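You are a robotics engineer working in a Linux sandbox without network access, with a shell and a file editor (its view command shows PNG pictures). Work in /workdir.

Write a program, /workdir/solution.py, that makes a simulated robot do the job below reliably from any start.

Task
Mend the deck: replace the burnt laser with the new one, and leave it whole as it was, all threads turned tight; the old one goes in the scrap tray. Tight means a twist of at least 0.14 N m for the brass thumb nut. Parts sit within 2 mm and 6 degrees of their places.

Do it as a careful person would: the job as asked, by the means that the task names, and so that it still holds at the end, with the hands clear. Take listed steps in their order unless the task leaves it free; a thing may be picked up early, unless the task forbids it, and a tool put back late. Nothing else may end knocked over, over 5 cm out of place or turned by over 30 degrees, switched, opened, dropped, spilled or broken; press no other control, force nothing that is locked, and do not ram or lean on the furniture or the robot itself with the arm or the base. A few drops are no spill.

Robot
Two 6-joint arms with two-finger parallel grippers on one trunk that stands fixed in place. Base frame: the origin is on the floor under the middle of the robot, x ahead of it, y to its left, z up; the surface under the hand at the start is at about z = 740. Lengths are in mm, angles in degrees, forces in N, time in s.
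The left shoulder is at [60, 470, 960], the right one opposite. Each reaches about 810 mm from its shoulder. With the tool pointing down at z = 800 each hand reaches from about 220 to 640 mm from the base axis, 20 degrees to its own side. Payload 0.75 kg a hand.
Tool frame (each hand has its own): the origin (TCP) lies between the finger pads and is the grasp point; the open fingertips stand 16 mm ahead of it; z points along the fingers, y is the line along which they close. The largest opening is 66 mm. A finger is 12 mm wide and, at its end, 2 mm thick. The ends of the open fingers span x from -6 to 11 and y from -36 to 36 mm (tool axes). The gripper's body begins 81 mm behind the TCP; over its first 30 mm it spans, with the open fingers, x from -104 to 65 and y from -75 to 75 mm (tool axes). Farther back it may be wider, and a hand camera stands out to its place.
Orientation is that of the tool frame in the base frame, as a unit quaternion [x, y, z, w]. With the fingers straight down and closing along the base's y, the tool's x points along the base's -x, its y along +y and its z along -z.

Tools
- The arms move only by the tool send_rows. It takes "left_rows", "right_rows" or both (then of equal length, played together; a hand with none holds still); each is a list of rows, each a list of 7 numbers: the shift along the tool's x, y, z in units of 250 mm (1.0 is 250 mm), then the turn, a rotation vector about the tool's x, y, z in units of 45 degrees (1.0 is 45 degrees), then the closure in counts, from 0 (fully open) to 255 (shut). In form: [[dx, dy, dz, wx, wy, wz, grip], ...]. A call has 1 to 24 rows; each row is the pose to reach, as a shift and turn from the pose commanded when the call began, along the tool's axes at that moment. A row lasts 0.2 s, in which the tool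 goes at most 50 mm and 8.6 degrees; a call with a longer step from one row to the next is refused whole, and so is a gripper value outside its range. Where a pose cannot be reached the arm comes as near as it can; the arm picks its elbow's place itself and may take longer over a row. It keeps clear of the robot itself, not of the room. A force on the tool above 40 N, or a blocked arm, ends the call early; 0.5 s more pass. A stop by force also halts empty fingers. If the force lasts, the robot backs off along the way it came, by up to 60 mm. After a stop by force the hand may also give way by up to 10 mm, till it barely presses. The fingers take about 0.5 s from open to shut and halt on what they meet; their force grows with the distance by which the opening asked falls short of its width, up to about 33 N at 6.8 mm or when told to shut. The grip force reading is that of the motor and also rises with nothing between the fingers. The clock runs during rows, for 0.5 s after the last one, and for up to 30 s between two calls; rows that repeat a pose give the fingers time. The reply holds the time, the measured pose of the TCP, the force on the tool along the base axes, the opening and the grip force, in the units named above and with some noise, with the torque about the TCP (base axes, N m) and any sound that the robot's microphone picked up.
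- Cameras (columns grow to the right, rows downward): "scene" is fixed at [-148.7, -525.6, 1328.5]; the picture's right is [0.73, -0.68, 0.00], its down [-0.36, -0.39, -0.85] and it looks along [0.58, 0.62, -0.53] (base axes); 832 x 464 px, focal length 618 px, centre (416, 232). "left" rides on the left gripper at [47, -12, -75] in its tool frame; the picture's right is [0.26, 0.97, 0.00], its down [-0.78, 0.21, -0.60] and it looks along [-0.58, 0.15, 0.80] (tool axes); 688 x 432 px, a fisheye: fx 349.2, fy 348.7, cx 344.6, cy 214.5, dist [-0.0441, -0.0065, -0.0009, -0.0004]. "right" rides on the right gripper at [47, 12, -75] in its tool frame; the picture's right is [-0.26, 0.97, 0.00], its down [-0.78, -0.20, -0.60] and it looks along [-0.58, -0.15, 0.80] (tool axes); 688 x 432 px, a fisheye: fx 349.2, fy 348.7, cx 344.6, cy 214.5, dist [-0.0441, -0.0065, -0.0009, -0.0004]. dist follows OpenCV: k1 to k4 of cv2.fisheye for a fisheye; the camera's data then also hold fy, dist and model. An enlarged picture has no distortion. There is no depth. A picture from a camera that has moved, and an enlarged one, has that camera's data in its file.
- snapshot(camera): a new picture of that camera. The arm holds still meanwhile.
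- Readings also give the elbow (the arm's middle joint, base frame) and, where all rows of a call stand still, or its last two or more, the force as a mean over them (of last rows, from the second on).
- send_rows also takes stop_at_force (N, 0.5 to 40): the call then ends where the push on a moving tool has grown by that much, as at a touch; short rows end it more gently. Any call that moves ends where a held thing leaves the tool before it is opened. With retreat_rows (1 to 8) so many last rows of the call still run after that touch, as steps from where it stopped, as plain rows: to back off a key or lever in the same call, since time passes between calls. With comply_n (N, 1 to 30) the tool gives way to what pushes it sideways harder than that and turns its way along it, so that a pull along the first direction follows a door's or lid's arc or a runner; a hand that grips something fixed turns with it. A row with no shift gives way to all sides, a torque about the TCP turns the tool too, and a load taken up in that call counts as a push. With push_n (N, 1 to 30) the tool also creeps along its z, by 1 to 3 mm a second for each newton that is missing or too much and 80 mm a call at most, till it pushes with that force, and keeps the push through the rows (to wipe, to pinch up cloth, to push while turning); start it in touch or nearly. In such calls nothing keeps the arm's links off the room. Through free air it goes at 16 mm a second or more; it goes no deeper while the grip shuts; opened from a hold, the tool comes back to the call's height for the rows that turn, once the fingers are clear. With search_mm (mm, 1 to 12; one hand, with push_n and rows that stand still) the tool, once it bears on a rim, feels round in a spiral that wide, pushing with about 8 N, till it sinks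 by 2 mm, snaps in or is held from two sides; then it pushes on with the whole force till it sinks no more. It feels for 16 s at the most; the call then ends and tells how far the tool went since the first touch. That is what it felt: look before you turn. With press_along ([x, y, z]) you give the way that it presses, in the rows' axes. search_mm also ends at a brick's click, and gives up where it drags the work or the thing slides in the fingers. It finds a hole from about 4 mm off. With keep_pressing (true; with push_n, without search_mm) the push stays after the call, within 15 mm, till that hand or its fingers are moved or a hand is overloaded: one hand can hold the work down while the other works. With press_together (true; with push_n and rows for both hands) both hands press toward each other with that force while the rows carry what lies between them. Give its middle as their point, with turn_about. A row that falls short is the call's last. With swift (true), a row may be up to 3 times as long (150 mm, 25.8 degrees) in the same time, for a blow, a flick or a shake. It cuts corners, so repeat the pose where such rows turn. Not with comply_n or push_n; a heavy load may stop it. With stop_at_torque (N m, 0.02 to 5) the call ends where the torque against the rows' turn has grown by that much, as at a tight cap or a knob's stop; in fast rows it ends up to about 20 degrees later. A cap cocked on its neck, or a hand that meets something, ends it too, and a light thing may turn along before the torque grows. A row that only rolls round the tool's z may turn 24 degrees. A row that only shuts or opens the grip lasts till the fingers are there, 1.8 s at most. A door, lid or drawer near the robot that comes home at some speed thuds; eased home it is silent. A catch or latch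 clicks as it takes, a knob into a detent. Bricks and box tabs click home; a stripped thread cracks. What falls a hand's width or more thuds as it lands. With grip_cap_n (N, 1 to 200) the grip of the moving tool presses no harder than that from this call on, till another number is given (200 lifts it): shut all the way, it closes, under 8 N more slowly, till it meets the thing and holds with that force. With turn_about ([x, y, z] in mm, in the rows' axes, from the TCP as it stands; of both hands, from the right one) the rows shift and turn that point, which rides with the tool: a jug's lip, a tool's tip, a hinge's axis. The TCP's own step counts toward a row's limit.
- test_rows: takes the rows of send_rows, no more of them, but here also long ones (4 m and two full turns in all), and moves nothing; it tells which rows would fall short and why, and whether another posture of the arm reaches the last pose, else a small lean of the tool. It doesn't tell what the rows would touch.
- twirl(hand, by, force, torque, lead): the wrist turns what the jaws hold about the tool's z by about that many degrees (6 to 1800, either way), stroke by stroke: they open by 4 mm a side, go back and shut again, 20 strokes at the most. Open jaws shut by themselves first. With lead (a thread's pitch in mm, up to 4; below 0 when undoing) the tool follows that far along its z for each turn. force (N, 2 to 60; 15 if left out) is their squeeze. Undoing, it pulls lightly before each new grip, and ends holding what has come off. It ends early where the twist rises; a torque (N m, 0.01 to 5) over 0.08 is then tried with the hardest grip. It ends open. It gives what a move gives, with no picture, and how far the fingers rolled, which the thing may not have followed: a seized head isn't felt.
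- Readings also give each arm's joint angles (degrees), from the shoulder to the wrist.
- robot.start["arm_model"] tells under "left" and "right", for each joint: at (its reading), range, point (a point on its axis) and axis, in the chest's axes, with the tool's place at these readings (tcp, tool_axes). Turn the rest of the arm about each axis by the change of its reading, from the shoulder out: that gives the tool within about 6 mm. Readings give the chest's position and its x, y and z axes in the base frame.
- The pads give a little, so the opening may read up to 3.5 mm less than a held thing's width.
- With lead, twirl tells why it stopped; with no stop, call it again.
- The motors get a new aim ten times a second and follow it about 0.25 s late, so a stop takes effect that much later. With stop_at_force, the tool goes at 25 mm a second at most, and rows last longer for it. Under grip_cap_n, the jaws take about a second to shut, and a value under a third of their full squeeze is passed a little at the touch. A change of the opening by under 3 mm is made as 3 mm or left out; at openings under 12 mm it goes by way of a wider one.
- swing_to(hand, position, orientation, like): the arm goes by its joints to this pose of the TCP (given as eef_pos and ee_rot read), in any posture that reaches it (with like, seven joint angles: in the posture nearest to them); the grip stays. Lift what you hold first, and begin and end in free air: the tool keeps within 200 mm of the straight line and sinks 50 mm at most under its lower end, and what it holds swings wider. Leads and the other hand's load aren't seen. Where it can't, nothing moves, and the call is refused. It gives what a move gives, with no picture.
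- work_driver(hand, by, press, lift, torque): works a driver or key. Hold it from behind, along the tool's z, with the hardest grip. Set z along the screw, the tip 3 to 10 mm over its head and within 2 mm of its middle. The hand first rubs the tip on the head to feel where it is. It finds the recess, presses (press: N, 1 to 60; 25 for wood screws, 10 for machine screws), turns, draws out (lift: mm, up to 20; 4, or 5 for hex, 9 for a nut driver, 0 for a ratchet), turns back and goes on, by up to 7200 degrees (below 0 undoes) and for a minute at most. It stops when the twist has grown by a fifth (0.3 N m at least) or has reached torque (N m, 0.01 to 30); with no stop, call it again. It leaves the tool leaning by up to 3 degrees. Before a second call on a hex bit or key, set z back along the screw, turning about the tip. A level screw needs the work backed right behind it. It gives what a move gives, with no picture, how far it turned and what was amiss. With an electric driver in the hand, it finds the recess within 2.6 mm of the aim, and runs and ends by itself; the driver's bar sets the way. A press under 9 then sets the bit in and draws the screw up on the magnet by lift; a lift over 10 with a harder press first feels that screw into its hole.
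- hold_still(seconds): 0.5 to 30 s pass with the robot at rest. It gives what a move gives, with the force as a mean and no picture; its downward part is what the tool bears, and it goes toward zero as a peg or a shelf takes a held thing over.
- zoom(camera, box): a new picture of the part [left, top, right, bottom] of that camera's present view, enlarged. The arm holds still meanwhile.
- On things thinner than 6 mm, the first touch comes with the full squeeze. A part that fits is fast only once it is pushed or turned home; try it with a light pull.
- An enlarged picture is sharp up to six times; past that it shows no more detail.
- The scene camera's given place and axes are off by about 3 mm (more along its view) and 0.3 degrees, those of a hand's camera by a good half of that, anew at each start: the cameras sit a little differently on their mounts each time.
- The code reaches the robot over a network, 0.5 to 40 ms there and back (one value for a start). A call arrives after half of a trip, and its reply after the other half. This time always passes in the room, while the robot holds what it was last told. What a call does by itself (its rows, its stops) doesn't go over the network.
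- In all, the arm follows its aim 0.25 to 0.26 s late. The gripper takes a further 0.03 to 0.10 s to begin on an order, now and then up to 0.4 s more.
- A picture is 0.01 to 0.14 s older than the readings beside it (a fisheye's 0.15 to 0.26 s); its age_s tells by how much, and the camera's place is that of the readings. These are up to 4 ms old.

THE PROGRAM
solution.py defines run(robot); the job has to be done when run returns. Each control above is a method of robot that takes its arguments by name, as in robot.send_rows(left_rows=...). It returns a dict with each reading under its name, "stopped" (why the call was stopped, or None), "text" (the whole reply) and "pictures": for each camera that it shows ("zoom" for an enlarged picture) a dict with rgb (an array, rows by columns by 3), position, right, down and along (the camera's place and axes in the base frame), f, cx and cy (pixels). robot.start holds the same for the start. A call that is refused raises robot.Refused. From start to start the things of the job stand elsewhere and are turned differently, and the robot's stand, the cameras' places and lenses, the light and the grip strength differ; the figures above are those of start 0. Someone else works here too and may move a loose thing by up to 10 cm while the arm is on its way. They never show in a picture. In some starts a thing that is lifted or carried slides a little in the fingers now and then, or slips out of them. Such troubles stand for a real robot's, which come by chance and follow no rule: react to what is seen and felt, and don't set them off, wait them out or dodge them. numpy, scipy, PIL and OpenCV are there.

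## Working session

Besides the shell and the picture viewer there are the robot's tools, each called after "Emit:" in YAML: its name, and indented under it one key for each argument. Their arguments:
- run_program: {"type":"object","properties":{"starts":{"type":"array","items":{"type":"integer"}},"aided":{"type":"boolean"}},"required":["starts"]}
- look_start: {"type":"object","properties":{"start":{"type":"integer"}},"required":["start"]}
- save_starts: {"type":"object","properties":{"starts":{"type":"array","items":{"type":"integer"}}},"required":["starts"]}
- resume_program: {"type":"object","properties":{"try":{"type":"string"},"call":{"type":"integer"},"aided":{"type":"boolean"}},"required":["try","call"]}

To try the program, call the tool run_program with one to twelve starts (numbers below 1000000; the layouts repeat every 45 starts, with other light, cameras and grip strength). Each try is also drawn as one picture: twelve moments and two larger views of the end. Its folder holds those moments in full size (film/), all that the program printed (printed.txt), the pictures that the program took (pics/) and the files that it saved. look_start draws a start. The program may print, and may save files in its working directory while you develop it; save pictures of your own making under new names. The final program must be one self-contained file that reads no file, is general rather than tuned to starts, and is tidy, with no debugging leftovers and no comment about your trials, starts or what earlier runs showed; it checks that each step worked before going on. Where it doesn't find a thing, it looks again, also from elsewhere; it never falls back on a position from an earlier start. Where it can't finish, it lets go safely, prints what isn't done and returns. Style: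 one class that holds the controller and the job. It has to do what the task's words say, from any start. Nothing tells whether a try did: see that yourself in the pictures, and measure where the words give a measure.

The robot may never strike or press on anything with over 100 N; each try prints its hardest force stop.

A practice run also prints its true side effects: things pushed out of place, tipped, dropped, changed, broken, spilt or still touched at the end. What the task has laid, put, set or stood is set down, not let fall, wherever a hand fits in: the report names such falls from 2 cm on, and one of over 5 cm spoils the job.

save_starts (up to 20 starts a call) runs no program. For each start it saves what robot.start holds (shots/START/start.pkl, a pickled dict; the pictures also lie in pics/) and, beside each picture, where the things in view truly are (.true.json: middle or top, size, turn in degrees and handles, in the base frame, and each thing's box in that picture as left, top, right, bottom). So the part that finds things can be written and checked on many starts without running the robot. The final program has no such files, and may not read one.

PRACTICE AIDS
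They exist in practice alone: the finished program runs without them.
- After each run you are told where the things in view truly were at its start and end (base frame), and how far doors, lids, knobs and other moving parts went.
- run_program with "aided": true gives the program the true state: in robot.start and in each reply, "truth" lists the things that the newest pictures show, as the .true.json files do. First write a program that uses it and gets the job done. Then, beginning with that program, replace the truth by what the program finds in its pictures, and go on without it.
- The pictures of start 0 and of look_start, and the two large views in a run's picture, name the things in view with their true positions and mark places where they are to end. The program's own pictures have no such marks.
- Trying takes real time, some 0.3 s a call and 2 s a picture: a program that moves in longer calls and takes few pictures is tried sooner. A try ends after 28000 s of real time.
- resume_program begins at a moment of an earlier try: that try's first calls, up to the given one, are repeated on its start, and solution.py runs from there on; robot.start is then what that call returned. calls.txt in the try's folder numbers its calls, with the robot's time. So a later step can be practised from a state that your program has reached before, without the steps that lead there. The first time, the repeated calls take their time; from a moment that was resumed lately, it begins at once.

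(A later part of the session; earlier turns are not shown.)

Emit:
run_program:
  starts: [54,55,56,57,59,60,61,62,63,64,65,67]
  aided: true

```text
start 54: the program ran to its end; ended at 766 s after 607 calls; force stops 0; side effects: none; picture: runs/030_start54/film.png
truly, at the start (base frame, mm): new laser middle [316.0, -221.0, 756.0], turned 19.0 degrees; clamp bridge middle [365.0, -40.0, 798.0], turned -90.0 degrees; laser clip middle [365.0, -76.0, 782.0], turned -90.0 degrees; brass thumb nut middle [365.0, 30.0, 808.0], turned -90.0 degrees; brass thumb nut middle [365.0, -110.0, 808.0], turned -90.0 degrees; burnt laser middle [365.0, -66.0, 776.0], turned -90.0 degrees; scrap tray top [380.0, 175.0, 752.0], turned -90.0 degrees; scrap tray middle [380.0, 175.0, 759.0], turned -90.0 degrees; drive deck chassis middle [365.0, -40.0, 779.0], turned -90.0 degrees; blue job tray middle [325.0, -40.0, 767.0], turned -90.0 degrees; leaflet middle [580.0, -40.0, 873.0], turned -90.0 degrees
truly, at the end (base frame, mm): new laser middle [364.0, -62.0, 776.0], turned -89.0 degrees; clamp bridge middle [363.0, -37.0, 798.0], turned -89.0 degrees; laser clip middle [364.0, -72.0, 782.0], turned -89.0 degrees; brass thumb nut middle [362.0, 34.0, 808.0], turned 2.0 degrees; brass thumb nut middle [365.0, -106.0, 808.0], turned -29.0 degrees; burnt laser middle [382.0, 174.0, 760.0], turned 139.0 degrees; scrap tray top [380.0, 175.0, 752.0], turned -90.0 degrees; scrap tray middle [380.0, 175.0, 759.0], turned -90.0 degrees; white parts box inner wall middle [272.0, -750.0, 741.0], turned to 0.0 degrees (shut 90.0, open 0.0); drive deck chassis middle [364.0, -36.0, 779.0], turned -89.0 degrees; blue job tray middle [325.0, -40.0, 767.0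], turned -90.0 degrees
truly, parts that move: white parts box inner wall turns from 90 (shut) to 0 (open) degrees: 0 at the start, 0 to 0 on the way, 0 at the end; white parts box wall top turns from 90 (shut) to 0 (open) degrees: -0 at the start, -0 to -0 on the way, -0 at the end
The deck is mended.

start 55: the program ran to its end; ended at 865 s after 710 calls; force stops 0; side effects: none; picture: runs/030_start55/film.png
truly, at the start (base frame, mm): new laser middle [377.0, -204.0, 756.0], turned 44.0 degrees; clamp bridge middle [415.0, 10.0, 798.0], turned -90.0 degrees; laser clip middle [415.0, -26.0, 782.0], turned -90.0 degrees; brass thumb nut middle [415.0, 80.0, 808.0], turned -90.0 degrees; brass thumb nut middle [415.0, -60.0, 808.0], turned -90.0 degrees; burnt laser middle [415.0, -16.0, 776.0], turned -90.0 degrees; scrap tray top [430.0, 225.0, 752.0], turned -90.0 degrees; drive deck chassis middle [415.0, 10.0, 779.0], turned -90.0 degrees; blue job tray middle [375.0, 10.0, 767.0], turned -90.0 degrees; scrap tray middle [430.0, 225.0, 759.0], turned -90.0 degrees; leaflet middle [630.0, 10.0, 873.0], turned -90.0 degrees
truly, at the end (base frame, mm): new laser middle [399.0, -26.0, 776.0], turned -92.0 degrees; clamp bridge middle [400.0, 1.0, 798.0], turned -92.0 degrees; laser clip middle [399.0, -35.0, 782.0], turned -92.0 degrees; brass thumb nut middle [402.0, 71.0, 808.0], turned -4.0 degrees; brass thumb nut middle [397.0, -69.0, 808.0], turned -5.0 degrees; burnt laser middle [431.0, 225.0, 760.0], turned 147.0 degrees; scrap tray top [430.0, 225.0, 752.0], turned -90.0 degrees; scrap tray middle [430.0, 225.0, 759.0], turned -90.0 degrees; white parts box inner wall middle [322.0, -700.0, 741.0], turned to 0.0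 degrees (shut 90.0, open 0.0); white parts box wall top middle [322.0, -725.0, 741.0], turned to -0.0 degrees (shut 90.0, open 0.0); white parts box front wall middle [322.0, -751.0, 741.0], turned to -0.0 degrees (shut 90.0, open 0.0); white parts box right front ear middle [213.0, -749.0, 741.0], turned to -0.0 degrees (shut 90.0, open 0.0); white parts box left front ear middle [431.0, -749.0, 741.0], turned to -0.0 degrees (shut 90.0, open 0.0)
truly, parts that move: white parts box inner wall turns from 90 (shut) to 0 (open) degrees: 0 at the start, 0 to 0 on the way, 0 at the end; white parts box wall top turns from 90 (shut) to 0 (open) degrees: -0 at the start, -0 to -0 on the way, -0 at the end; white parts box front wall turns from 90 (shut) to 0 (open) degrees: -0 at the start, -0 to -0 on the way, -0 at the end; white parts box left front ear turns from 90 (shut) to 0 (open) degrees: -0 at the start, -0 to -0 on the way, -0 at the end; white parts box right front ear turns from 90 (shut) to 0 (open) degrees: -0 at the start, -0 to -0 on the way, -0 at the end
488 s: the fingers did not get round the bridge
The deck is mended.

start 56: the program ran to its end; ended at 812 s after 670 calls; force stops 0; side effects: none; picture: runs/030_start56/film.png
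truly, at the start (base frame, mm): new laser middle [354.0, -201.0, 756.0], turned 102.0 degrees; clamp bridge middle [365.0, -40.0, 798.0], turned -90.0 degrees; laser clip middle [365.0, -76.0, 782.0], turned -90.0 degrees; brass thumb nut middle [365.0, 30.0, 808.0], turned -90.0 degrees; brass thumb nut middle [365.0, -110.0, 808.0], turned -90.0 degrees; burnt laser middle [365.0, -66.0, 776.0], turned -90.0 degrees; scrap tray top [358.0, 110.0, 752.0], turned 14.0 degrees; scrap tray middle [358.0, 110.0, 759.0], turned 14.0 degrees; drive deck chassis middle [365.0, -40.0, 779.0], turned -90.0 degrees; blue job tray middle [325.0, -40.0, 767.0], turned -90.0 degrees; leaflet middle [580.0, -40.0, 873.0], turned -90.0 degrees
truly, at the end (base frame, mm): new laser middle [363.0, -68.0, 776.0], turned -91.0 degrees; clamp bridge middle [364.0, -41.0, 798.0], turned -91.0 degrees; laser clip middle [363.0, -78.0, 782.0], turned -91.0 degrees; brass thumb nut middle [364.0, 28.0, 808.0], turned -10.0 degrees; brass thumb nut middle [363.0, -112.0, 808.0], turned -20.0 degrees; burnt laser middle [361.0, 107.0, 760.0], turned 128.0 degrees; scrap tray top [358.0, 110.0, 752.0], turned 14.0 degrees; scrap tray middle [358.0, 110.0, 759.0], turned 14.0 degrees; drive deck chassis middle [363.0, -42.0, 779.0], turned -91.0 degrees; blue job tray middle [325.0, -40.0, 767.0], turned -90.0 degrees; white parts box inner wall middle [272.0, -750.0, 741.0], turned to 0.0 degrees (shut 90.0, open 0.0)
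truly, parts that move: white parts box inner wall turns from 90 (shut) to 0 (open) degrees: 0 at the start, 0 to 0 on the way, 0 at the end; white parts box wall top turns from 90 (shut) to 0 (open) degrees: -0 at the start, -0 to -0 on the way, -0 at the end
621 s: the right nut is not tight yet
666 s: the left nut slipped from the left hand
The deck is mended.

start 57: the program ran to its end; ended at 757 s after 617 calls; force stops 0; side effects: none; picture: runs/030_start57/film.png
truly, at the start (base frame, mm): new laser middle [427.0, -299.0, 756.0], turned -164.0 degrees; clamp bridge middle [415.0, -40.0, 798.0], turned -90.0 degrees; laser clip middle [415.0, -76.0, 782.0], turned -90.0 degrees; brass thumb nut middle [415.0, 30.0, 808.0], turned -90.0 degrees; brass thumb nut middle [415.0, -110.0, 808.0], turned -90.0 degrees; burnt laser middle [415.0, -66.0, 776.0], turned -90.0 degrees; scrap tray top [402.0, 116.0, 752.0], turned -17.0 degrees; scrap tray middle [402.0, 116.0, 759.0], turned -17.0 degrees; drive deck chassis middle [415.0, -40.0, 779.0], turned -90.0 degrees; blue job tray middle [375.0, -40.0, 767.0], turned -90.0 degrees; leaflet middle [630.0, -40.0, 873.0], turned -90.0 degrees
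truly, at the end (base frame, mm): new laser middle [414.0, -67.0, 776.0], turned -90.0 degrees; clamp bridge middle [414.0, -40.0, 798.0], turned -90.0 degrees; laser clip middle [414.0, -77.0, 782.0], turned -90.0 degrees; brass thumb nut middle [414.0, 29.0, 808.0], turned -3.0 degrees; brass thumb nut middle [414.0, -111.0, 808.0], turned -10.0 degrees; burnt laser middle [405.0, 116.0, 760.0], turned 134.0 degrees; scrap tray top [402.0, 116.0, 752.0], turned -17.0 degrees; scrap tray middle [402.0, 116.0, 759.0], turned -17.0 degrees; white parts box inner wall middle [322.0, -750.0, 741.0], turned to 0.0 degrees (shut 90.0, open 0.0); drive deck chassis middle [414.0, -41.0, 779.0], turned -90.0 degrees; blue job tray middle [375.0, -40.0, 767.0], turned -90.0 degrees; white parts box wall top middle [322.0, -775.0, 741.0], turned to -0.0 degrees (shut 90.0, open 0.0)
truly, parts that move: white parts box inner wall turns from 90 (shut) to 0 (open) degrees: 0 at the start, 0 to 0 on the way, 0 at the end; white parts box wall top turns from 90 (shut) to 0 (open) degrees: -0 at the start, -0 to -0 on the way, -0 at the end
The deck is mended.

start 59: the program ran to its end; ended at 867 s after 718 calls; force stops 0; side effects: none; picture: runs/030_start59/film.png
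truly, at the start (base frame, mm): new laser middle [489.0, -63.0, 756.0], turned -96.0 degrees; clamp bridge middle [415.0, 60.0, 798.0], turned -90.0 degrees; laser clip middle [415.0, 24.0, 782.0], turned -90.0 degrees; brass thumb nut middle [415.0, 130.0, 808.0], turned -90.0 degrees; brass thumb nut middle [415.0, -10.0, 808.0], turned -90.0 degrees; burnt laser middle [415.0, 34.0, 776.0], turned -90.0 degrees; scrap tray top [370.0, 218.0, 752.0], turned -171.0 degrees; scrap tray middle [370.0, 218.0, 759.0], turned -171.0 degrees; drive deck chassis middle [415.0, 60.0, 779.0], turned -90.0 degrees; blue job tray middle [375.0, 60.0, 767.0], turned -90.0 degrees; leaflet middle [630.0, 60.0, 873.0], turned -90.0 degrees
truly, at the end (base frame, mm): new laser middle [414.0, 36.0, 776.0], turned -88.0 degrees; clamp bridge middle [414.0, 61.0, 798.0], turned -88.0 degrees; laser clip middle [415.0, 25.0, 782.0], turned -88.0 degrees; brass thumb nut middle [411.0, 131.0, 808.0], turned -15.0 degrees; brass thumb nut middle [416.0, -8.0, 808.0], turned -9.0 degrees; burnt laser middle [371.0, 217.0, 760.0], turned 144.0 degrees; scrap tray top [370.0, 218.0, 752.0], turned -171.0 degrees; scrap tray middle [370.0, 218.0, 759.0], turned -171.0 degrees; white parts box inner wall middle [322.0, -650.0, 741.0], turned to 0.0 degrees (shut 90.0, open 0.0); white parts box wall top middle [322.0, -675.0, 741.0], turned to -0.0 degrees (shut 90.0, open 0.0); white parts box front wall middle [322.0, -701.0, 741.0], turned to -0.0 degrees (shut 90.0, open 0.0); white parts box left front ear middle [431.0, -699.0, 741.0], turned to -0.0 degrees (shut 90.0, open 0.0); white parts box right front ear middle [213.0, -699.0, 741.0], turned to -0.0 degrees (shut 90.0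, open 0.0); drive deck chassis middle [413.0, 61.0, 779.0], turned -88.0 degrees; blue job tray middle [375.0, 60.0, 767.0], turned -90.0 degrees
truly, parts that move: white parts box inner wall turns from 90 (shut) to 0 (open) degrees: 0 at the start, 0 to 0 on the way, 0 at the end; white parts box wall top turns from 90 (shut) to 0 (open) degrees: -0 at the start, -0 to -0 on the way, -0 at the end; white parts box front wall turns from 90 (shut) to 0 (open) degrees: -0 at the start, -0 to -0 on the way, -0 at the end; white parts box left front ear turns from 90 (shut) to 0 (open) degrees: -0 at the start, -0 to -0 on the way, -0 at the end; white parts box right front ear turns from 90 (shut) to 0 (open) degrees: -0 at the start, -0 to -0 on the way, -0 at the end
550 s: the right nut did not enter its seat
567 s: the right nut did not enter its seat
The deck is mended.

start 60: the program ran to its end; ended at 862 s after 722 calls; force stops 1, the hardest at 40 N; side effects: none; picture: runs/030_start60/film.png
truly, at the start (base frame, mm): new laser middle [501.0, -308.0, 756.0], turned 52.0 degrees; clamp bridge middle [465.0, -40.0, 798.0], turned -90.0 degrees; laser clip middle [465.0, -76.0, 782.0], turned -90.0 degrees; brass thumb nut middle [465.0, 30.0, 808.0], turned -90.0 degrees; brass thumb nut middle [465.0, -110.0, 808.0], turned -90.0 degrees; burnt laser middle [465.0, -66.0, 776.0], turned -90.0 degrees; scrap tray top [480.0, 175.0, 752.0], turned -90.0 degrees; scrap tray middle [480.0, 175.0, 759.0], turned -90.0 degrees; drive deck chassis middle [465.0, -40.0, 779.0], turned -90.0 degrees; blue job tray middle [425.0, -40.0, 767.0], turned -90.0 degrees; leaflet middle [682.0, -59.0, 873.0], turned -90.0 degrees
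truly, at the end (base frame, mm): new laser middle [462.0, -71.0, 776.0], turned -91.0 degrees; clamp bridge middle [463.0, -44.0, 798.0], turned -91.0 degrees; laser clip middle [462.0, -80.0, 782.0], turned -91.0 degrees; brass thumb nut middle [464.0, 26.0, 808.0], turned -2.0 degrees; brass thumb nut middle [462.0, -114.0, 808.0], turned -8.0 degrees; burnt laser middle [480.0, 174.0, 760.0], turned 145.0 degrees; scrap tray top [480.0, 175.0, 752.0], turned -90.0 degrees; scrap tray middle [480.0, 175.0, 759.0], turned -90.0 degrees; white parts box inner wall middle [372.0, -750.0, 741.0], turned to 0.0 degrees (shut 90.0, open 0.0); drive deck chassis middle [463.0, -44.0, 779.0], turned -91.0 degrees; blue job tray middle [425.0, -40.0, 767.0], turned -90.0 degrees
truly, parts that move: white parts box inner wall turns from 90 (shut) to 0 (open) degrees: 0 at the start, 0 to 0 on the way, 0 at the end
829 s: stopped in row 23 (right hand): the force on the tool passed its limit at 40 N (the readings are from after the stop); the commanded pose is now the measured one
The deck is mended.

start 61: the program ran to its end; ended at 796 s after 686 calls; force stops 0; side effects: none; picture: runs/030_start61/film.png
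truly, at the start (base frame, mm): new laser middle [452.0, -284.0, 756.0], turned 51.0 degrees; clamp bridge middle [465.0, -90.0, 798.0], turned -90.0 degrees; laser clip middle [465.0, -126.0, 782.0], turned -90.0 degrees; brass thumb nut middle [465.0, -20.0, 808.0], turned -90.0 degrees; brass thumb nut middle [465.0, -160.0, 808.0], turned -90.0 degrees; burnt laser middle [465.0, -116.0, 776.0], turned -90.0 degrees; scrap tray top [412.0, 62.0, 752.0], turned 12.0 degrees; drive deck chassis middle [465.0, -90.0, 779.0], turned -90.0 degrees; blue job tray middle [425.0, -90.0, 767.0], turned -90.0 degrees; scrap tray middle [412.0, 62.0, 759.0], turned 12.0 degrees; leaflet middle [680.0, -90.0, 873.0], turned -90.0 degrees
truly, at the end (base frame, mm): new laser middle [459.0, -121.0, 776.0], turned -92.0 degrees; clamp bridge middle [460.0, -95.0, 798.0], turned -92.0 degrees; laser clip middle [459.0, -131.0, 782.0], turned -92.0 degrees; brass thumb nut middle [462.0, -25.0, 808.0], turned -3.0 degrees; brass thumb nut middle [458.0, -165.0, 808.0], turned -22.0 degrees; burnt laser middle [412.0, 63.0, 760.0], turned 131.0 degrees; scrap tray top [412.0, 62.0, 752.0], turned 12.0 degrees; drive deck chassis middle [460.0, -95.0, 779.0], turned -92.0 degrees; blue job tray middle [425.0, -90.0, 767.0], turned -90.0 degrees; scrap tray middle [412.0, 62.0, 759.0], turned 12.0 degrees
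586 s: the right nut is not tight yet
The deck is mended.

start 62: the program ran to its end; ended at 363 s after 289 calls; force stops 0; side effects: drive chassis was pushed out of place; picture: runs/030_start62/film.png
truly, at the start (base frame, mm): new laser middle [463.0, -290.0, 756.0], turned 44.0 degrees; clamp bridge middle [465.0, -40.0, 798.0], turned -90.0 degrees; laser clip middle [465.0, -76.0, 782.0], turned -90.0 degrees; brass thumb nut middle [465.0, 30.0, 808.0], turned -90.0 degrees; brass thumb nut middle [465.0, -110.0, 808.0], turned -90.0 degrees; burnt laser middle [465.0, -66.0, 776.0], turned -90.0 degrees; scrap tray top [480.0, 175.0, 752.0], turned -90.0 degrees; scrap tray middle [480.0, 175.0, 759.0], turned -90.0 degrees; blue job tray middle [425.0, -40.0, 767.0], turned -90.0 degrees; drive deck chassis middle [465.0, -40.0, 779.0], turned -90.0 degrees; leaflet middle [682.0, 8.0, 873.0], turned -90.0 degrees
truly, at the end (base frame, mm): new laser middle [463.0, -290.0, 756.0], turned 44.0 degrees; clamp bridge middle [374.0, -234.0, 755.0], turned -84.0 degrees; laser clip middle [495.0, -146.0, 754.0], turned -84.0 degrees; brass thumb nut middle [394.0, 89.0, 754.0], turned 37.0 degrees; brass thumb nut middle [418.0, -166.0, 754.0], turned 22.0 degrees; burnt laser middle [444.0, -221.0, 756.0], turned -84.0 degrees; scrap tray top [480.0, 175.0, 751.0], turned -90.0 degrees; scrap tray middle [480.0, 175.0, 758.0], turned -90.0 degrees; white parts box inner wall middle [372.0, -750.0, 741.0], turned to 0.0 degrees (shut 90.0, open 0.0); drive deck chassis middle [402.0, -35.0, 779.0], turned -84.0 degrees
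truly, parts that move: white parts box inner wall turns from 90 (shut) to 0 (open) degrees: 0 at the start, 0 to 0 on the way, 0 at the end
203 s: the left nut is not between the fingers
348 s: there is no room for the burnt laser
348 s: there is no room for the burnt laser
348 s: there is no room for the burnt laser
348 s: there is no room for the burnt laser
348 s: there is no room for the burnt laser
348 s: there is no room for the burnt laser
Not done: put the burnt laser in the scrap tray; fit the new laser; fit the clip; fit the bridge; fasten the right nut; fasten the left nut; push the deck back

start 63: the program ran to its end; ended at 827 s after 717 calls; force stops 0; side effects: none; picture: runs/030_start63/film.png
truly, at the start (base frame, mm): new laser middle [444.0, -351.0, 756.0], turned 155.0 degrees; clamp bridge middle [415.0, -90.0, 798.0], turned -90.0 degrees; laser clip middle [415.0, -126.0, 782.0], turned -90.0 degrees; brass thumb nut middle [415.0, -20.0, 808.0], turned -90.0 degrees; brass thumb nut middle [415.0, -160.0, 808.0], turned -90.0 degrees; burnt laser middle [415.0, -116.0, 776.0], turned -90.0 degrees; scrap tray top [430.0, 125.0, 752.0], turned -90.0 degrees; blue job tray middle [375.0, -90.0, 767.0], turned -90.0 degrees; drive deck chassis middle [415.0, -90.0, 779.0], turned -90.0 degrees; scrap tray middle [430.0, 125.0, 759.0], turned -90.0 degrees; leaflet middle [630.0, -90.0, 873.0], turned -90.0 degrees
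truly, at the end (base frame, mm): new laser middle [412.0, -116.0, 776.0], turned -89.0 degrees; clamp bridge middle [411.0, -90.0, 798.0], turned -89.0 degrees; laser clip middle [412.0, -126.0, 782.0], turned -89.0 degrees; brass thumb nut middle [410.0, -20.0, 808.0], turned 6.0 degrees; brass thumb nut middle [412.0, -160.0, 808.0], turned -22.0 degrees; burnt laser middle [432.0, 123.0, 760.0], turned 138.0 degrees; scrap tray top [430.0, 125.0, 752.0], turned -90.0 degrees; scrap tray middle [430.0, 125.0, 759.0], turned -90.0 degrees; drive deck chassis middle [411.0, -90.0, 779.0], turned -89.0 degrees; blue job tray middle [375.0, -90.0, 767.0], turned -90.0 degrees
58 s: the fingers did not get round the right nut
390 s: the new laser did not enter its seat
495 s: the right nut is not where it was
The deck is mended.

start 64: the program ran to its end; ended at 811 s after 687 calls; force stops 0; side effects: none; picture: runs/030_start64/film.png
truly, at the start (base frame, mm): new laser middle [421.0, -209.0, 756.0], turned 87.0 degrees; clamp bridge middle [465.0, -90.0, 798.0], turned -90.0 degrees; laser clip middle [465.0, -126.0, 782.0], turned -90.0 degrees; brass thumb nut middle [465.0, -20.0, 808.0], turned -90.0 degrees; brass thumb nut middle [465.0, -160.0, 808.0], turned -90.0 degrees; burnt laser middle [465.0, -116.0, 776.0], turned -90.0 degrees; scrap tray top [472.0, 72.0, 752.0], turned 80.0 degrees; scrap tray middle [472.0, 72.0, 759.0], turned 80.0 degrees; drive deck chassis middle [465.0, -90.0, 779.0], turned -90.0 degrees; blue job tray middle [425.0, -90.0, 767.0], turned -90.0 degrees; leaflet middle [680.0, -90.0, 873.0], turned -90.0 degrees
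truly, at the end (base frame, mm): new laser middle [458.0, -121.0, 776.0], turned -93.0 degrees; clamp bridge middle [459.0, -94.0, 798.0], turned -93.0 degrees; laser clip middle [457.0, -131.0, 782.0], turned -92.0 degrees; brass thumb nut middle [462.0, -25.0, 808.0], turned -6.0 degrees; brass thumb nut middle [456.0, -165.0, 808.0], turned -6.0 degrees; burnt laser middle [474.0, 70.0, 760.0], turned 136.0 degrees; scrap tray top [472.0, 72.0, 752.0], turned 80.0 degrees; drive deck chassis middle [459.0, -95.0, 779.0], turned -92.0 degrees; blue job tray middle [425.0, -90.0, 767.0], turned -90.0 degrees; scrap tray middle [472.0, 72.0, 759.0], turned 80.0 degrees
495 s: the fingers did not get round the right nut
The deck is mended.

start 65: the program ran to its end; ended at 792 s after 652 calls; force stops 0; side effects: none; picture: runs/030_start65/film.png
truly, at the start (base frame, mm): new laser middle [441.0, -220.0, 761.0], turned 106.0 degrees; clamp bridge middle [365.0, -40.0, 798.0], turned -90.0 degrees; laser clip middle [365.0, -76.0, 782.0], turned -90.0 degrees; brass thumb nut middle [365.0, 30.0, 808.0], turned -90.0 degrees; brass thumb nut middle [365.0, -110.0, 808.0], turned -90.0 degrees; burnt laser middle [365.0, -66.0, 776.0], turned -90.0 degrees; scrap tray top [380.0, 175.0, 752.0], turned -90.0 degrees; scrap tray middle [380.0, 175.0, 759.0], turned -90.0 degrees; drive deck chassis middle [365.0, -40.0, 779.0], turned -90.0 degrees; leaflet middle [580.0, -40.0, 873.0], turned -90.0 degrees; blue job tray middle [325.0, -40.0, 767.0], turned -90.0 degrees
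truly, at the end (base frame, mm): new laser middle [366.0, -65.0, 776.0], turned -90.0 degrees; clamp bridge middle [365.0, -40.0, 798.0], turned -89.0 degrees; laser clip middle [365.0, -76.0, 782.0], turned -89.0 degrees; brass thumb nut middle [364.0, 30.0, 808.0], turned -6.0 degrees; brass thumb nut middle [366.0, -110.0, 808.0], turned -1.0 degrees; burnt laser middle [384.0, 175.0, 760.0], turned 139.0 degrees; scrap tray top [380.0, 175.0, 752.0], turned -90.0 degrees; scrap tray middle [380.0, 175.0, 759.0], turned -90.0 degrees; drive deck chassis middle [365.0, -40.0, 779.0], turned -89.0 degrees; white parts box inner wall middle [272.0, -750.0, 741.0], turned to 0.0 degrees (shut 90.0, open 0.0); blue job tray middle [325.0, -40.0, 767.0], turned -90.0 degrees
truly, parts that move: white parts box inner wall turns from 90 (shut) to 0 (open) degrees: 0 at the start, 0 to 0 on the way, 0 at the end
242 s: the fingers did not get round the bridge
The deck is mended.

start 67: the program ran to its end; ended at 921 s after 789 calls; force stops 0; side effects: none; picture: runs/030_start67/film.png
truly, at the start (base frame, mm): new laser middle [514.0, -268.0, 756.0], turned -85.0 degrees; clamp bridge middle [515.0, -90.0, 798.0], turned -90.0 degrees; laser clip middle [515.0, -126.0, 782.0], turned -90.0 degrees; brass thumb nut middle [515.0, -20.0, 808.0], turned -90.0 degrees; brass thumb nut middle [515.0, -160.0, 808.0], turned -90.0 degrees; burnt laser middle [515.0, -116.0, 776.0], turned -90.0 degrees; scrap tray top [530.0, 125.0, 752.0], turned -90.0 degrees; scrap tray middle [530.0, 125.0, 759.0], turned -90.0 degrees; blue job tray middle [475.0, -90.0, 767.0], turned -90.0 degrees; drive deck chassis middle [515.0, -90.0, 779.0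], turned -90.0 degrees; leaflet middle [730.0, -90.0, 873.0], turned -90.0 degrees
truly, at the end (base frame, mm): new laser middle [497.0, -130.0, 776.0], turned -91.0 degrees; clamp bridge middle [497.0, -104.0, 798.0], turned -91.0 degrees; laser clip middle [497.0, -140.0, 782.0], turned -91.0 degrees; brass thumb nut middle [498.0, -34.0, 808.0], turned -55.0 degrees; brass thumb nut middle [496.0, -174.0, 808.0], turned -8.0 degrees; burnt laser middle [531.0, 124.0, 760.0], turned 144.0 degrees; scrap tray top [530.0, 125.0, 752.0], turned -90.0 degrees; drive deck chassis middle [497.0, -104.0, 779.0], turned -91.0 degrees; scrap tray middle [530.0, 125.0, 759.0], turned -90.0 degrees; blue job tray middle [475.0, -90.0, 767.0], turned -90.0 degrees
truly, parts that move: white parts box inner wall turns from 90 (shut) to 0 (open) degrees: 0 at the start, 0 to 0 on the way, 0 at the end
165 s: the fingers did not get round the left nut
353 s: the burnt laser is not where it was
402 s: the new laser is not where it was
The deck is mended.
```

```bash
cd /workdir; cat ev.sh; cat m.sh; cat cl.py; for s in 55 56 59 60 61 62 63 64 65 67; do echo "== $s"; grep -n -B6 '!!!!!' runs/030_start$s/trace.txt | cut -c1-200 | head -40; done
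```

```text
#!/bin/bash
# ev.sh RUN : events of a run
for d in /workdir/runs/$1_start*; do echo "== $(basename $d)"; grep -h "recover\|left the tool\|thud\|crack\|tighten\|True" $d/trace.txt | sed "s/brass thumb //g; s/clamp //g; s/drive deck chassis/deck/g; s/laser clip/clip/g; s/\.0\b//g; s/; the commanded.*//; s/'//g" | cut -c1-${2:-330}; done
#!/bin/bash
cd /workdir; python3 dev/lab2.py "$@"
import pickle,sys,numpy as np
np.set_printoptions(precision=2,suppress=True,linewidth=220,sign=' ',floatmode='fixed')
run,a,b=sys.argv[1],int(sys.argv[2]),int(sys.argv[3])
last={}
for c in pickle.load(open(f'runs/{run}/calls.pkl','rb')):
    if 'hand' not in c: continue
    h=c['hand']; p=last.get(h); last[h]=c
    if a<=c['n']<=b and p is not None and c['aim'] is not None and c['before'] is not None:
        print(c['n'],f"{c['time']:.1f}",c['who'][-2][:6],len(c['args'][h+'_rows']),'daim',c['aim']-c['before'],'dq',c['q']-p['q'],'q-aim',c['q']-c['aim'],c[h+'_gripper_width'],np.array(c[h+'_ft_force']))
== 55
188- 476.5 #384     est [386.46 -19.2 ] -0.15 true ([382.0, -19.0], 0.0) [ 0.44  1.23 -1.86 -2.7   1.31 -1.79]
189- 476.5 #385 see clip 0.77 [-0.01 -0.06 -0.27] [-0.29 -0.13 -0.04]
190- 476.5 #385 ===== install bridge
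191- 480.6 #389 see bridge 0.82 [-1.27 -1.68  1.09] [-0.02 -0.18  0.21]
192- 483.4 #392 see bridge 0.81 [-0.32  0.36 -1.65] [-0.06 -0.07  0.05]
193- 488.4 #397 settle 3 [-1.36 -2.21 -4.81 -0.65  0.32  0.2 ]
194: 488.4 #397 !!!!! recover [('new laser', [382.0, -45.0, 776.0], -90.0, 0), ('clamp bridge', [278.0, -205.0, 755.0], -90.0, 0), ('laser clip', [382.0, -55.0, 781.0], -90.0, 0), ('brass thumb nut', 
== 56
239- 597.8 #482 deck right 8 0.68 [ 1.77 -0.25  0.3 ] [-0.03 -0.07 -0.66]
240- 597.8 #482     est [361.43 -46.76] 0.18 true ([364.0, -43.0], -1.0) [ 0.28  0.03  0.43 -3.    0.75  0.44]
241- 597.8 #483 see right nut 0.59 [-0.44 -0.28  0.2 ] [ 0.01 -0.02 -0.  ]
242- 599.4 #485 settle 2 [-0.07  0.65 -0.25  0.41 -0.91 -0.  ]
243- 603.6 #490 clasp right nut 20.8
244- 618.4 #510 tighten 0.06 [0.11 0.18 0.17 0.16 0.18 0.19 0.22 0.19 0.17 0.18 0.12 0.15 0.11 0.1  0.09 0.13 0.01 0.03 0.09 0.1 ] 20.4
245: 620.6 #512 !!!!! recover [('new laser', [363.0, -68.0, 776.0], -91.0, 0), ('clamp bridge', [364.0, -42.0, 798.0], -91.0, 0), ('laser clip', [363.0, -79.0, 782.0], -91.0, 0), ('brass thumb nut', [
--
260- 645.8 #545 ===== fasten left nut
261- 655.9 #551 see left nut 0.65 [ 0.91  0.42 -0.03] [ 0.03 -0.    0.  ]
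262- 658.9 #554 see left nut 0.62 [-0.88 -0.27 -0.79] [ 0.07  0.02 -0.  ]
263- 662.9 #558 settle 3 [ 0.15  0.39 -1.06  0.08 -0.05  0.32]
264- 664.0 #559 clasp left nut 20.6
265-   #560 send_rows ['stopped in row 4 (left hand): the held thing left the tool; the commanded pose is now the measured one']
266: 665.9 #560 !!!!! recover [('new laser', [363.0, -69.0, 776.0], -91.0, 0), ('clamp bridge', [364.0, -42.0, 798.0], -91.0, 0), ('laser clip', [363.0, -79.0, 782.0], -91.0, 0), ('brass thumb nut', [
== 59
228- 545.4 #464 settle 7 [ 0.4   0.36  4.21  1.39 -0.33  0.03]
229- 546.4 #466 deck right 8 0.66 [ 0.05  0.09 -0.19] [-0.09  0.03 -0.03]
230- 546.4 #466     est [383.    55.63] 0.84 true ([378.0, 54.0], 2.0) [-1.47 -0.07 -0.12  3.34  0.75 -1.99]
231- 546.4 #466 hover [ 0.34  0.34  3.93  1.3  -0.3  -0.  ]
232- 548.4 #468 arc [-0.45 -0.73 -8.58  0.92 -0.03 -0.01]
233- 550.5 #470 down right nut [-0.51 -0.96 -3.85 -0.52  0.35  0.02]
234: 550.5 #470 !!!!! recover [('new laser', [380.0, 29.0, 776.0], -88.0, 0), ('clamp bridge', [378.0, 54.0, 798.0], -88.0, 0), ('laser clip', [380.0, 18.0, 781.0], -88.0, 0), ('brass thumb nut', [275
--
242- 562.6 #489 deck right 8 0.66 [-0.31 -0.36  0.08] [-0.    0.05  0.04]
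243- 562.6 #489     est [383.19  55.65] 0.89 true ([378.0, 54.0], 2.0) [-1.44  0.05 -0.35  3.29  0.92 -1.94]
244- 562.6 #490 see right nut 0.46 [-0.02 -0.05  0.12] [-0.    0.01  0.  ]
245- 562.6 #490 hover [-0.06 -0.02  0.42  0.16 -0.17  0.19]
246- 564.6 #492 arc [-0.51 -0.95 -8.6  -0.05 -0.07  0.28]
247- 566.8 #494 down right nut [-0.3  -1.14 -2.8  -0.38  0.11 -0.17]
248: 566.8 #494 !!!!! recover [('new laser', [380.0, 29.0, 776.0], -88.0, 0), ('clamp bridge', [378.0, 54.0, 798.0], -88.0, 0), ('laser clip', [380.0, 19.0, 781.0], -88.0, 0), ('brass thumb nut', [275
== 60
330- 818.4 #680     est [ 402.62 -105.45] -0.42 true ([408.0, -104.0], -1.0) [-0.25  0.22 -0.01 -0.24  2.17 -2.03]
331- 820.4 #683 deck right 8 0.75 [-0.34  0.01 -0.09] [0.02 0.1  0.13]
332- 820.4 #683     est [ 402.92 -105.46] -0.37 true ([408.0, -104.0], -1.0) [-0.26  0.24 -0.06 -0.34  2.14 -1.91]
333- 822.2 #684 settle 0 [ 0.62  0.1   1.13  0.12 -0.22  0.23]
334- 823.3 #685 clasp bridge 33.3
335-   #686 send_rows ['stopped in row 23 (right hand): the force on the tool passed its limit at 40 N (the readings are from after the stop); the commanded pose is now the measured one']
336: 828.6 #686 !!!!! recover [('new laser', [460.0, -73.0, 776.0], -91.0, 0), ('clamp bridge', [461.0, -47.0, 798.0], -91.0, 0), ('laser clip', [460.0, -83.0, 781.0], -91.0, 0), ('brass thumb nut', [
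== 61
250- 564.2 #472 deck right 8 0.78 [ 1.03 -0.53 -0.48] [-0.16  0.08 -0.69]
251- 564.2 #472     est [ 423.51 -128.58] -0.61 true ([427.0, -134.0], -2.0) [-1.6   0.12 -0.33  4.99  1.22 -0.64]
252- 564.2 #473 see right nut 0.68 [-0.13 -0.06  0.38] [-0.   -0.02  0.  ]
253- 565.1 #474 settle 1 [-0.12  0.56  0.1   0.45 -0.24  0.17]
254- 569.2 #479 clasp right nut 20.7
255- 583.9 #499 tighten 0.02 [ 0.05  0.04  0.09  0.06  0.08  0.11  0.1   0.11  0.24  0.14  0.15  0.06  0.17  0.04  0.06 -0.    0.18  0.14  0.11  0.23] 20.4
256: 586.1 #501 !!!!! recover [('new laser', [427.0, -160.0, 776.0], -92.0, 0), ('clamp bridge', [427.0, -134.0, 798.0], -92.0, 0), ('laser clip', [426.0, -170.0, 781.0], -92.0, 0), ('brass thumb nut'
== 62
64- 177.0 #126 settle 1 [-0.06  0.36  0.08 -0.49 -0.38  0.15]
65- 178.1 #127 clasp left nut 20.7
66- 187.5 #132 see left nut 0.69 [-0.2   0.15  0.14] [-0.   -0.06 -0.  ]
67- 192.1 #138 settle 5 [ 2.1  -0.17  4.1  -0.79 -0.52 -0.17]
68- 193.2 #139 clasp left nut 20.7
69- 202.7 #144 see left nut 0.06 [-1.92 -0.24  0.42] [0. 0. 0.]
70: 202.7 #144 !!!!! recover [('new laser', [463.0, -290.0, 756.0], 44.0, 0), ('clamp bridge', [402.0, -36.0, 798.0], -84.0, 0), ('laser clip', [407.0, -72.0, 781.0], -84.0, 0), ('brass thumb nut', [3
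--
124- 338.1 #258     est [403.07 -32.17] 6.13 true ([402.0, -35.0], 6.0) [-0.74 -0.33  0.48  2.78 -0.84  1.86]
125- 340.4 #261 deck right 8 0.7 [-0.02 -0.1   0.01] [ 0.05 -0.04  0.03]
126- 340.4 #261     est [402.85 -32.29] 6.12 true ([402.0, -35.0], 6.0) [-0.72 -0.31  0.42  2.76 -0.75  1.93]
127- 342.2 #262 settle 0 [-0.01  0.2  -0.74  0.07 -0.12  0.19]
128- 343.3 #263 clasp burnt laser 30.8
129- 345.7 #266 see burnt laser 0.82 [0.13 0.53 0.1 ] [0.87 0.27 0.04]
130: 348.0 #269 !!!!! recover [('new laser', [463.0, -290.0, 756.0], 44.0, 0), ('clamp bridge', [374.0, -234.0, 756.0], -84.0, 0), ('laser clip', [495.0, -146.0, 754.0], -84.0, 0), ('brass thumb nut',
131: 348.0 #271 !!!!! recover [('new laser', [463.0, -290.0, 756.0], 44.0, 0), ('clamp bridge', [374.0, -234.0, 756.0], -84.0, 0), ('laser clip', [495.0, -146.0, 754.0], -84.0, 0), ('brass thumb nut',
132: 348.0 #273 !!!!! recover [('new laser', [463.0, -290.0, 756.0], 44.0, 0), ('clamp bridge', [374.0, -234.0, 756.0], -84.0, 0), ('laser clip', [495.0, -146.0, 754.0], -84.0, 0), ('brass thumb nut',
133: 348.0 #275 !!!!! recover [('new laser', [463.0, -290.0, 756.0], 44.0, 0), ('clamp bridge', [374.0, -234.0, 756.0], -84.0, 0), ('laser clip', [495.0, -146.0, 754.0], -84.0, 0), ('brass thumb nut',
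134: 348.0 #277 !!!!! recover [('new laser', [463.0, -290.0, 756.0], 44.0, 0), ('clamp bridge', [374.0, -234.0, 756.0], -84.0, 0), ('laser clip', [495.0, -146.0, 754.0], -84.0, 0), ('brass thumb nut',
== 63
25-  49.6 #37 ===== take_off right nut
26-  51.7 #40 deck right 8 0.78 [-0.35 -0.01  0.24] [ 0.09  0.1  -0.02]
27-  51.7 #40     est [ 403.61 -108.99] -0.61 true ([399.0, -104.0], -1.0) [-0.62  0.72 -0.83 -1.21  1.08 -1.31]
28-  53.7 #43 deck right 8 0.78 [ 0.15  0.2  -0.07] [ 0.09 -0.07  0.06]
29-  53.7 #43     est [ 403.59 -109.12] -0.58 true ([399.0, -104.0], -1.0) [-0.62  0.73 -0.9  -1.24  1.24 -1.26]
30-  58.3 #48 settle 3 [-0.82 -0.55 -3.4  -0.29  0.86 -0.23]
31:  58.3 #48 !!!!! recover [('new laser', [444.0, -351.0, 756.0], 155.0, 0), ('clamp bridge', [399.0, -104.0, 798.0], -91.0, 0), ('laser clip', [398.0, -140.0, 782.0], -91.0, 0), ('brass thumb nut', 
--
154- 385.9 #315 deck right 8 0.77 [ 0.27 -0.28  0.19] [-0.   -0.06 -0.04]
155- 385.9 #315     est [ 403.65 -106.62] 0.37 true ([398.0, -103.0], 1.0) [-0.63  0.9  -1.23 -1.03  1.39 -1.27]
156- 385.9 #316 see new laser 0.79 [-0.01 -0.01  0.01] [-0.02  0.02  0.  ]
157- 385.9 #316 hover [-0.05  0.06 -1.29 -0.01  0.49  0.27]
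158- 387.9 #318 arc [ 0.65 -0.26 -7.21  0.01  0.46  0.26]
159- 390.5 #320 down new laser [-1.17 -1.14 -4.94 -0.4   0.53 -0.24]
160: 390.5 #320 !!!!! recover [('new laser', [400.0, -128.0, 782.0], -89.0, 1), ('clamp bridge', [296.0, -290.0, 756.0], -90.0, 0), ('laser clip', [382.0, -273.0, 754.0], -90.0, 0), ('brass thumb nut'
--
227- 488.8 #440 deck right 8 0.82 [0.21 0.04 0.07] [ 0.05 -0.08  0.04]
228- 488.8 #440     est [ 403.88 -106.44] 0.36 true ([399.0, -103.0], 1.0) [-0.62  0.89 -1.22 -1.1   1.45 -1.25]
229- 488.8 #441 see bridge 0.74 [0.1  0.05 0.16] [ 0.08 -0.3  -0.02]
230- 488.8 #441 ===== fasten right nut
231- 492.2 #445 see right nut 0.73 [0.11 0.12 0.57] [-0.  0. -0.]
232- 495.0 #448 see right nut 0.04 [ 4.04  4.44 -0.02] [ 0. -0.  0.]
233: 495.0 #448 !!!!! recover [('new laser', [399.0, -128.0, 776.0], -89.0, 0), ('clamp bridge', [399.0, -102.0, 798.0], -89.0, 0), ('laser clip', [399.0, -139.0, 782.0], -89.0, 0), ('brass thumb nut'
== 64
205- 483.9 #419     est [ 419.75 -100.56] -2.26 true ([417.0, -100.0], -2.0) [-2.06  0.39 -1.18  4.08  2.07 -1.86]
206- 483.9 #420 see bridge 0.72 [ 0.05  0.76 -0.04] [ 0.24 -0.4  -0.09]
207- 483.9 #420 ===== fasten right nut
208- 487.2 #424 see right nut 0.74 [-1.83  0.45  1.43] [-0.   -0.02 -0.  ]
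209- 490.1 #427 see right nut 0.68 [ 0.51 -0.88 -0.44] [-0.04  0.01 -0.  ]
210- 494.9 #432 settle 3 [-1.72 -1.93 -5.36 -0.41  0.24 -0.19]
211: 494.9 #432 !!!!! recover [('new laser', [416.0, -126.0, 776.0], -92.0, 0), ('clamp bridge', [417.0, -99.0, 798.0], -92.0, 0), ('laser clip', [415.0, -136.0, 781.0], -92.0, 0), ('brass thumb nut',
== 65
83- 225.9 #160 ===== take_off bridge
84- 234.8 #165 deck right 8 0.76 [-0.27  0.31 -0.44] [-0.07  0.11  0.72]
85- 234.8 #165     est [367.54 -41.64] -0.06 true ([365.0, -39.0], 0.0) [ 0.62  0.52 -0.53 -2.87  0.22  0.16]
86- 236.8 #168 deck right 8 0.77 [-0.31  0.04 -0.1 ] [-0.02 -0.08 -0.  ]
87- 236.8 #168     est [367.4  -41.62] 0.0 true ([365.0, -39.0], 0.0) [ 0.57  0.57 -0.62 -2.79  0.3   0.01]
88- 241.5 #173 settle 3 [ 1.05  1.71  3.45  0.23 -0.34 -0.07]
89: 241.5 #173 !!!!! recover [('new laser', [441.0, -220.0, 761.0], 105.0, 13), ('clamp bridge', [365.0, -39.0, 798.0], -90.0, 0), ('laser clip', [365.0, -75.0, 782.0], -90.0, 0), ('brass thumb nut', 
== 67
57- 147.9 #105 ===== take_off left nut
58- 157.9 #110 deck right 8 0.63 [-12.31  -5.72  -5.78] [ 0.44 -0.33  0.08]
59- 157.9 #110     est [ 469.78 -148.52] 2.87 true ([437.0, -158.0], -1.0) [ -2.27   7.88 -15.13   2.81   7.29  -2.92]
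60- 160.2 #113 deck right 8 0.65 [4.7  6.12 0.11] [-0.02 -0.19  0.14]
61- 160.2 #113     est [ 469.58 -148.46] 2.88 true ([437.0, -158.0], -1.0) [ -2.49   6.02 -11.53   2.95   5.68  -3.05]
62- 164.8 #118 settle 3 [ 2.04  0.37  3.88  0.69 -0.4   0.19]
63: 164.8 #118 !!!!! recover [('new laser', [514.0, -268.0, 756.0], -85.0, 0), ('clamp bridge', [437.0, -158.0, 798.0], -91.0, 0), ('laser clip', [437.0, -194.0, 781.0], -91.0, 0), ('brass thumb nut',
--
126- 330.6 #252 clasp burnt laser 30.7
127- 333.0 #255 see burnt laser 0.79 [ 0.63  0.16 -1.35] [0.83 0.47 0.1 ]
128- 335.3 #258 spot burnt laser [411.   1.] 3.46 4.93
129- 339.6 #261 put burnt laser [ 0.94  1.55  3.72  0.46 -0.13  0.09]
130- 343.1 #265 see burnt laser 0.81 [0.13 0.47 0.1 ] [1.27 0.01 0.03]
131- 353.4 #270 see burnt laser 0.35 [-14.57  -8.65   1.42] [-0.07 -0.27 -5.78]
132: 353.4 #270 !!!!! recover [('new laser', [514.0, -268.0, 756.0], -85.0, 0), ('clamp bridge', [461.0, -353.0, 755.0], 179.0, 0), ('laser clip', [363.0, -310.0, 754.0], -31.0, 0), ('brass thumb nut'
--
138- 380.4 #290 see burnt laser 0.82 [ 0.74 -0.41  1.17] [-0.25 -0.03 -0.05]
139- 387.6 #294 see scrap tray 0.88 [ 1.79 -3.87 -1.95] [ 0.01 -0.    0.19]
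140- 390.4 #296 put burnt laser [ 0.05  0.92  2.27 -0.06 -0.05  0.18]
141- 393.9 #300 see burnt laser 0.79 [ 0.01  0.75 -0.04] [ 0.65 -0.23  0.09]
142- 393.9 #300 ===== install new laser
143- 402.5 #305 see new laser 0.21 [-0.5  11.72 -0.38] [-0.42  1.57  7.82]
144: 402.5 #305 !!!!! recover [('new laser', [514.0, -268.0, 756.0], -85.0, 0), ('clamp bridge', [461.0, -353.0, 755.0], 179.0, 0), ('laser clip', [363.0, -310.0, 754.0], -31.0, 0), ('brass thumb nut'
```

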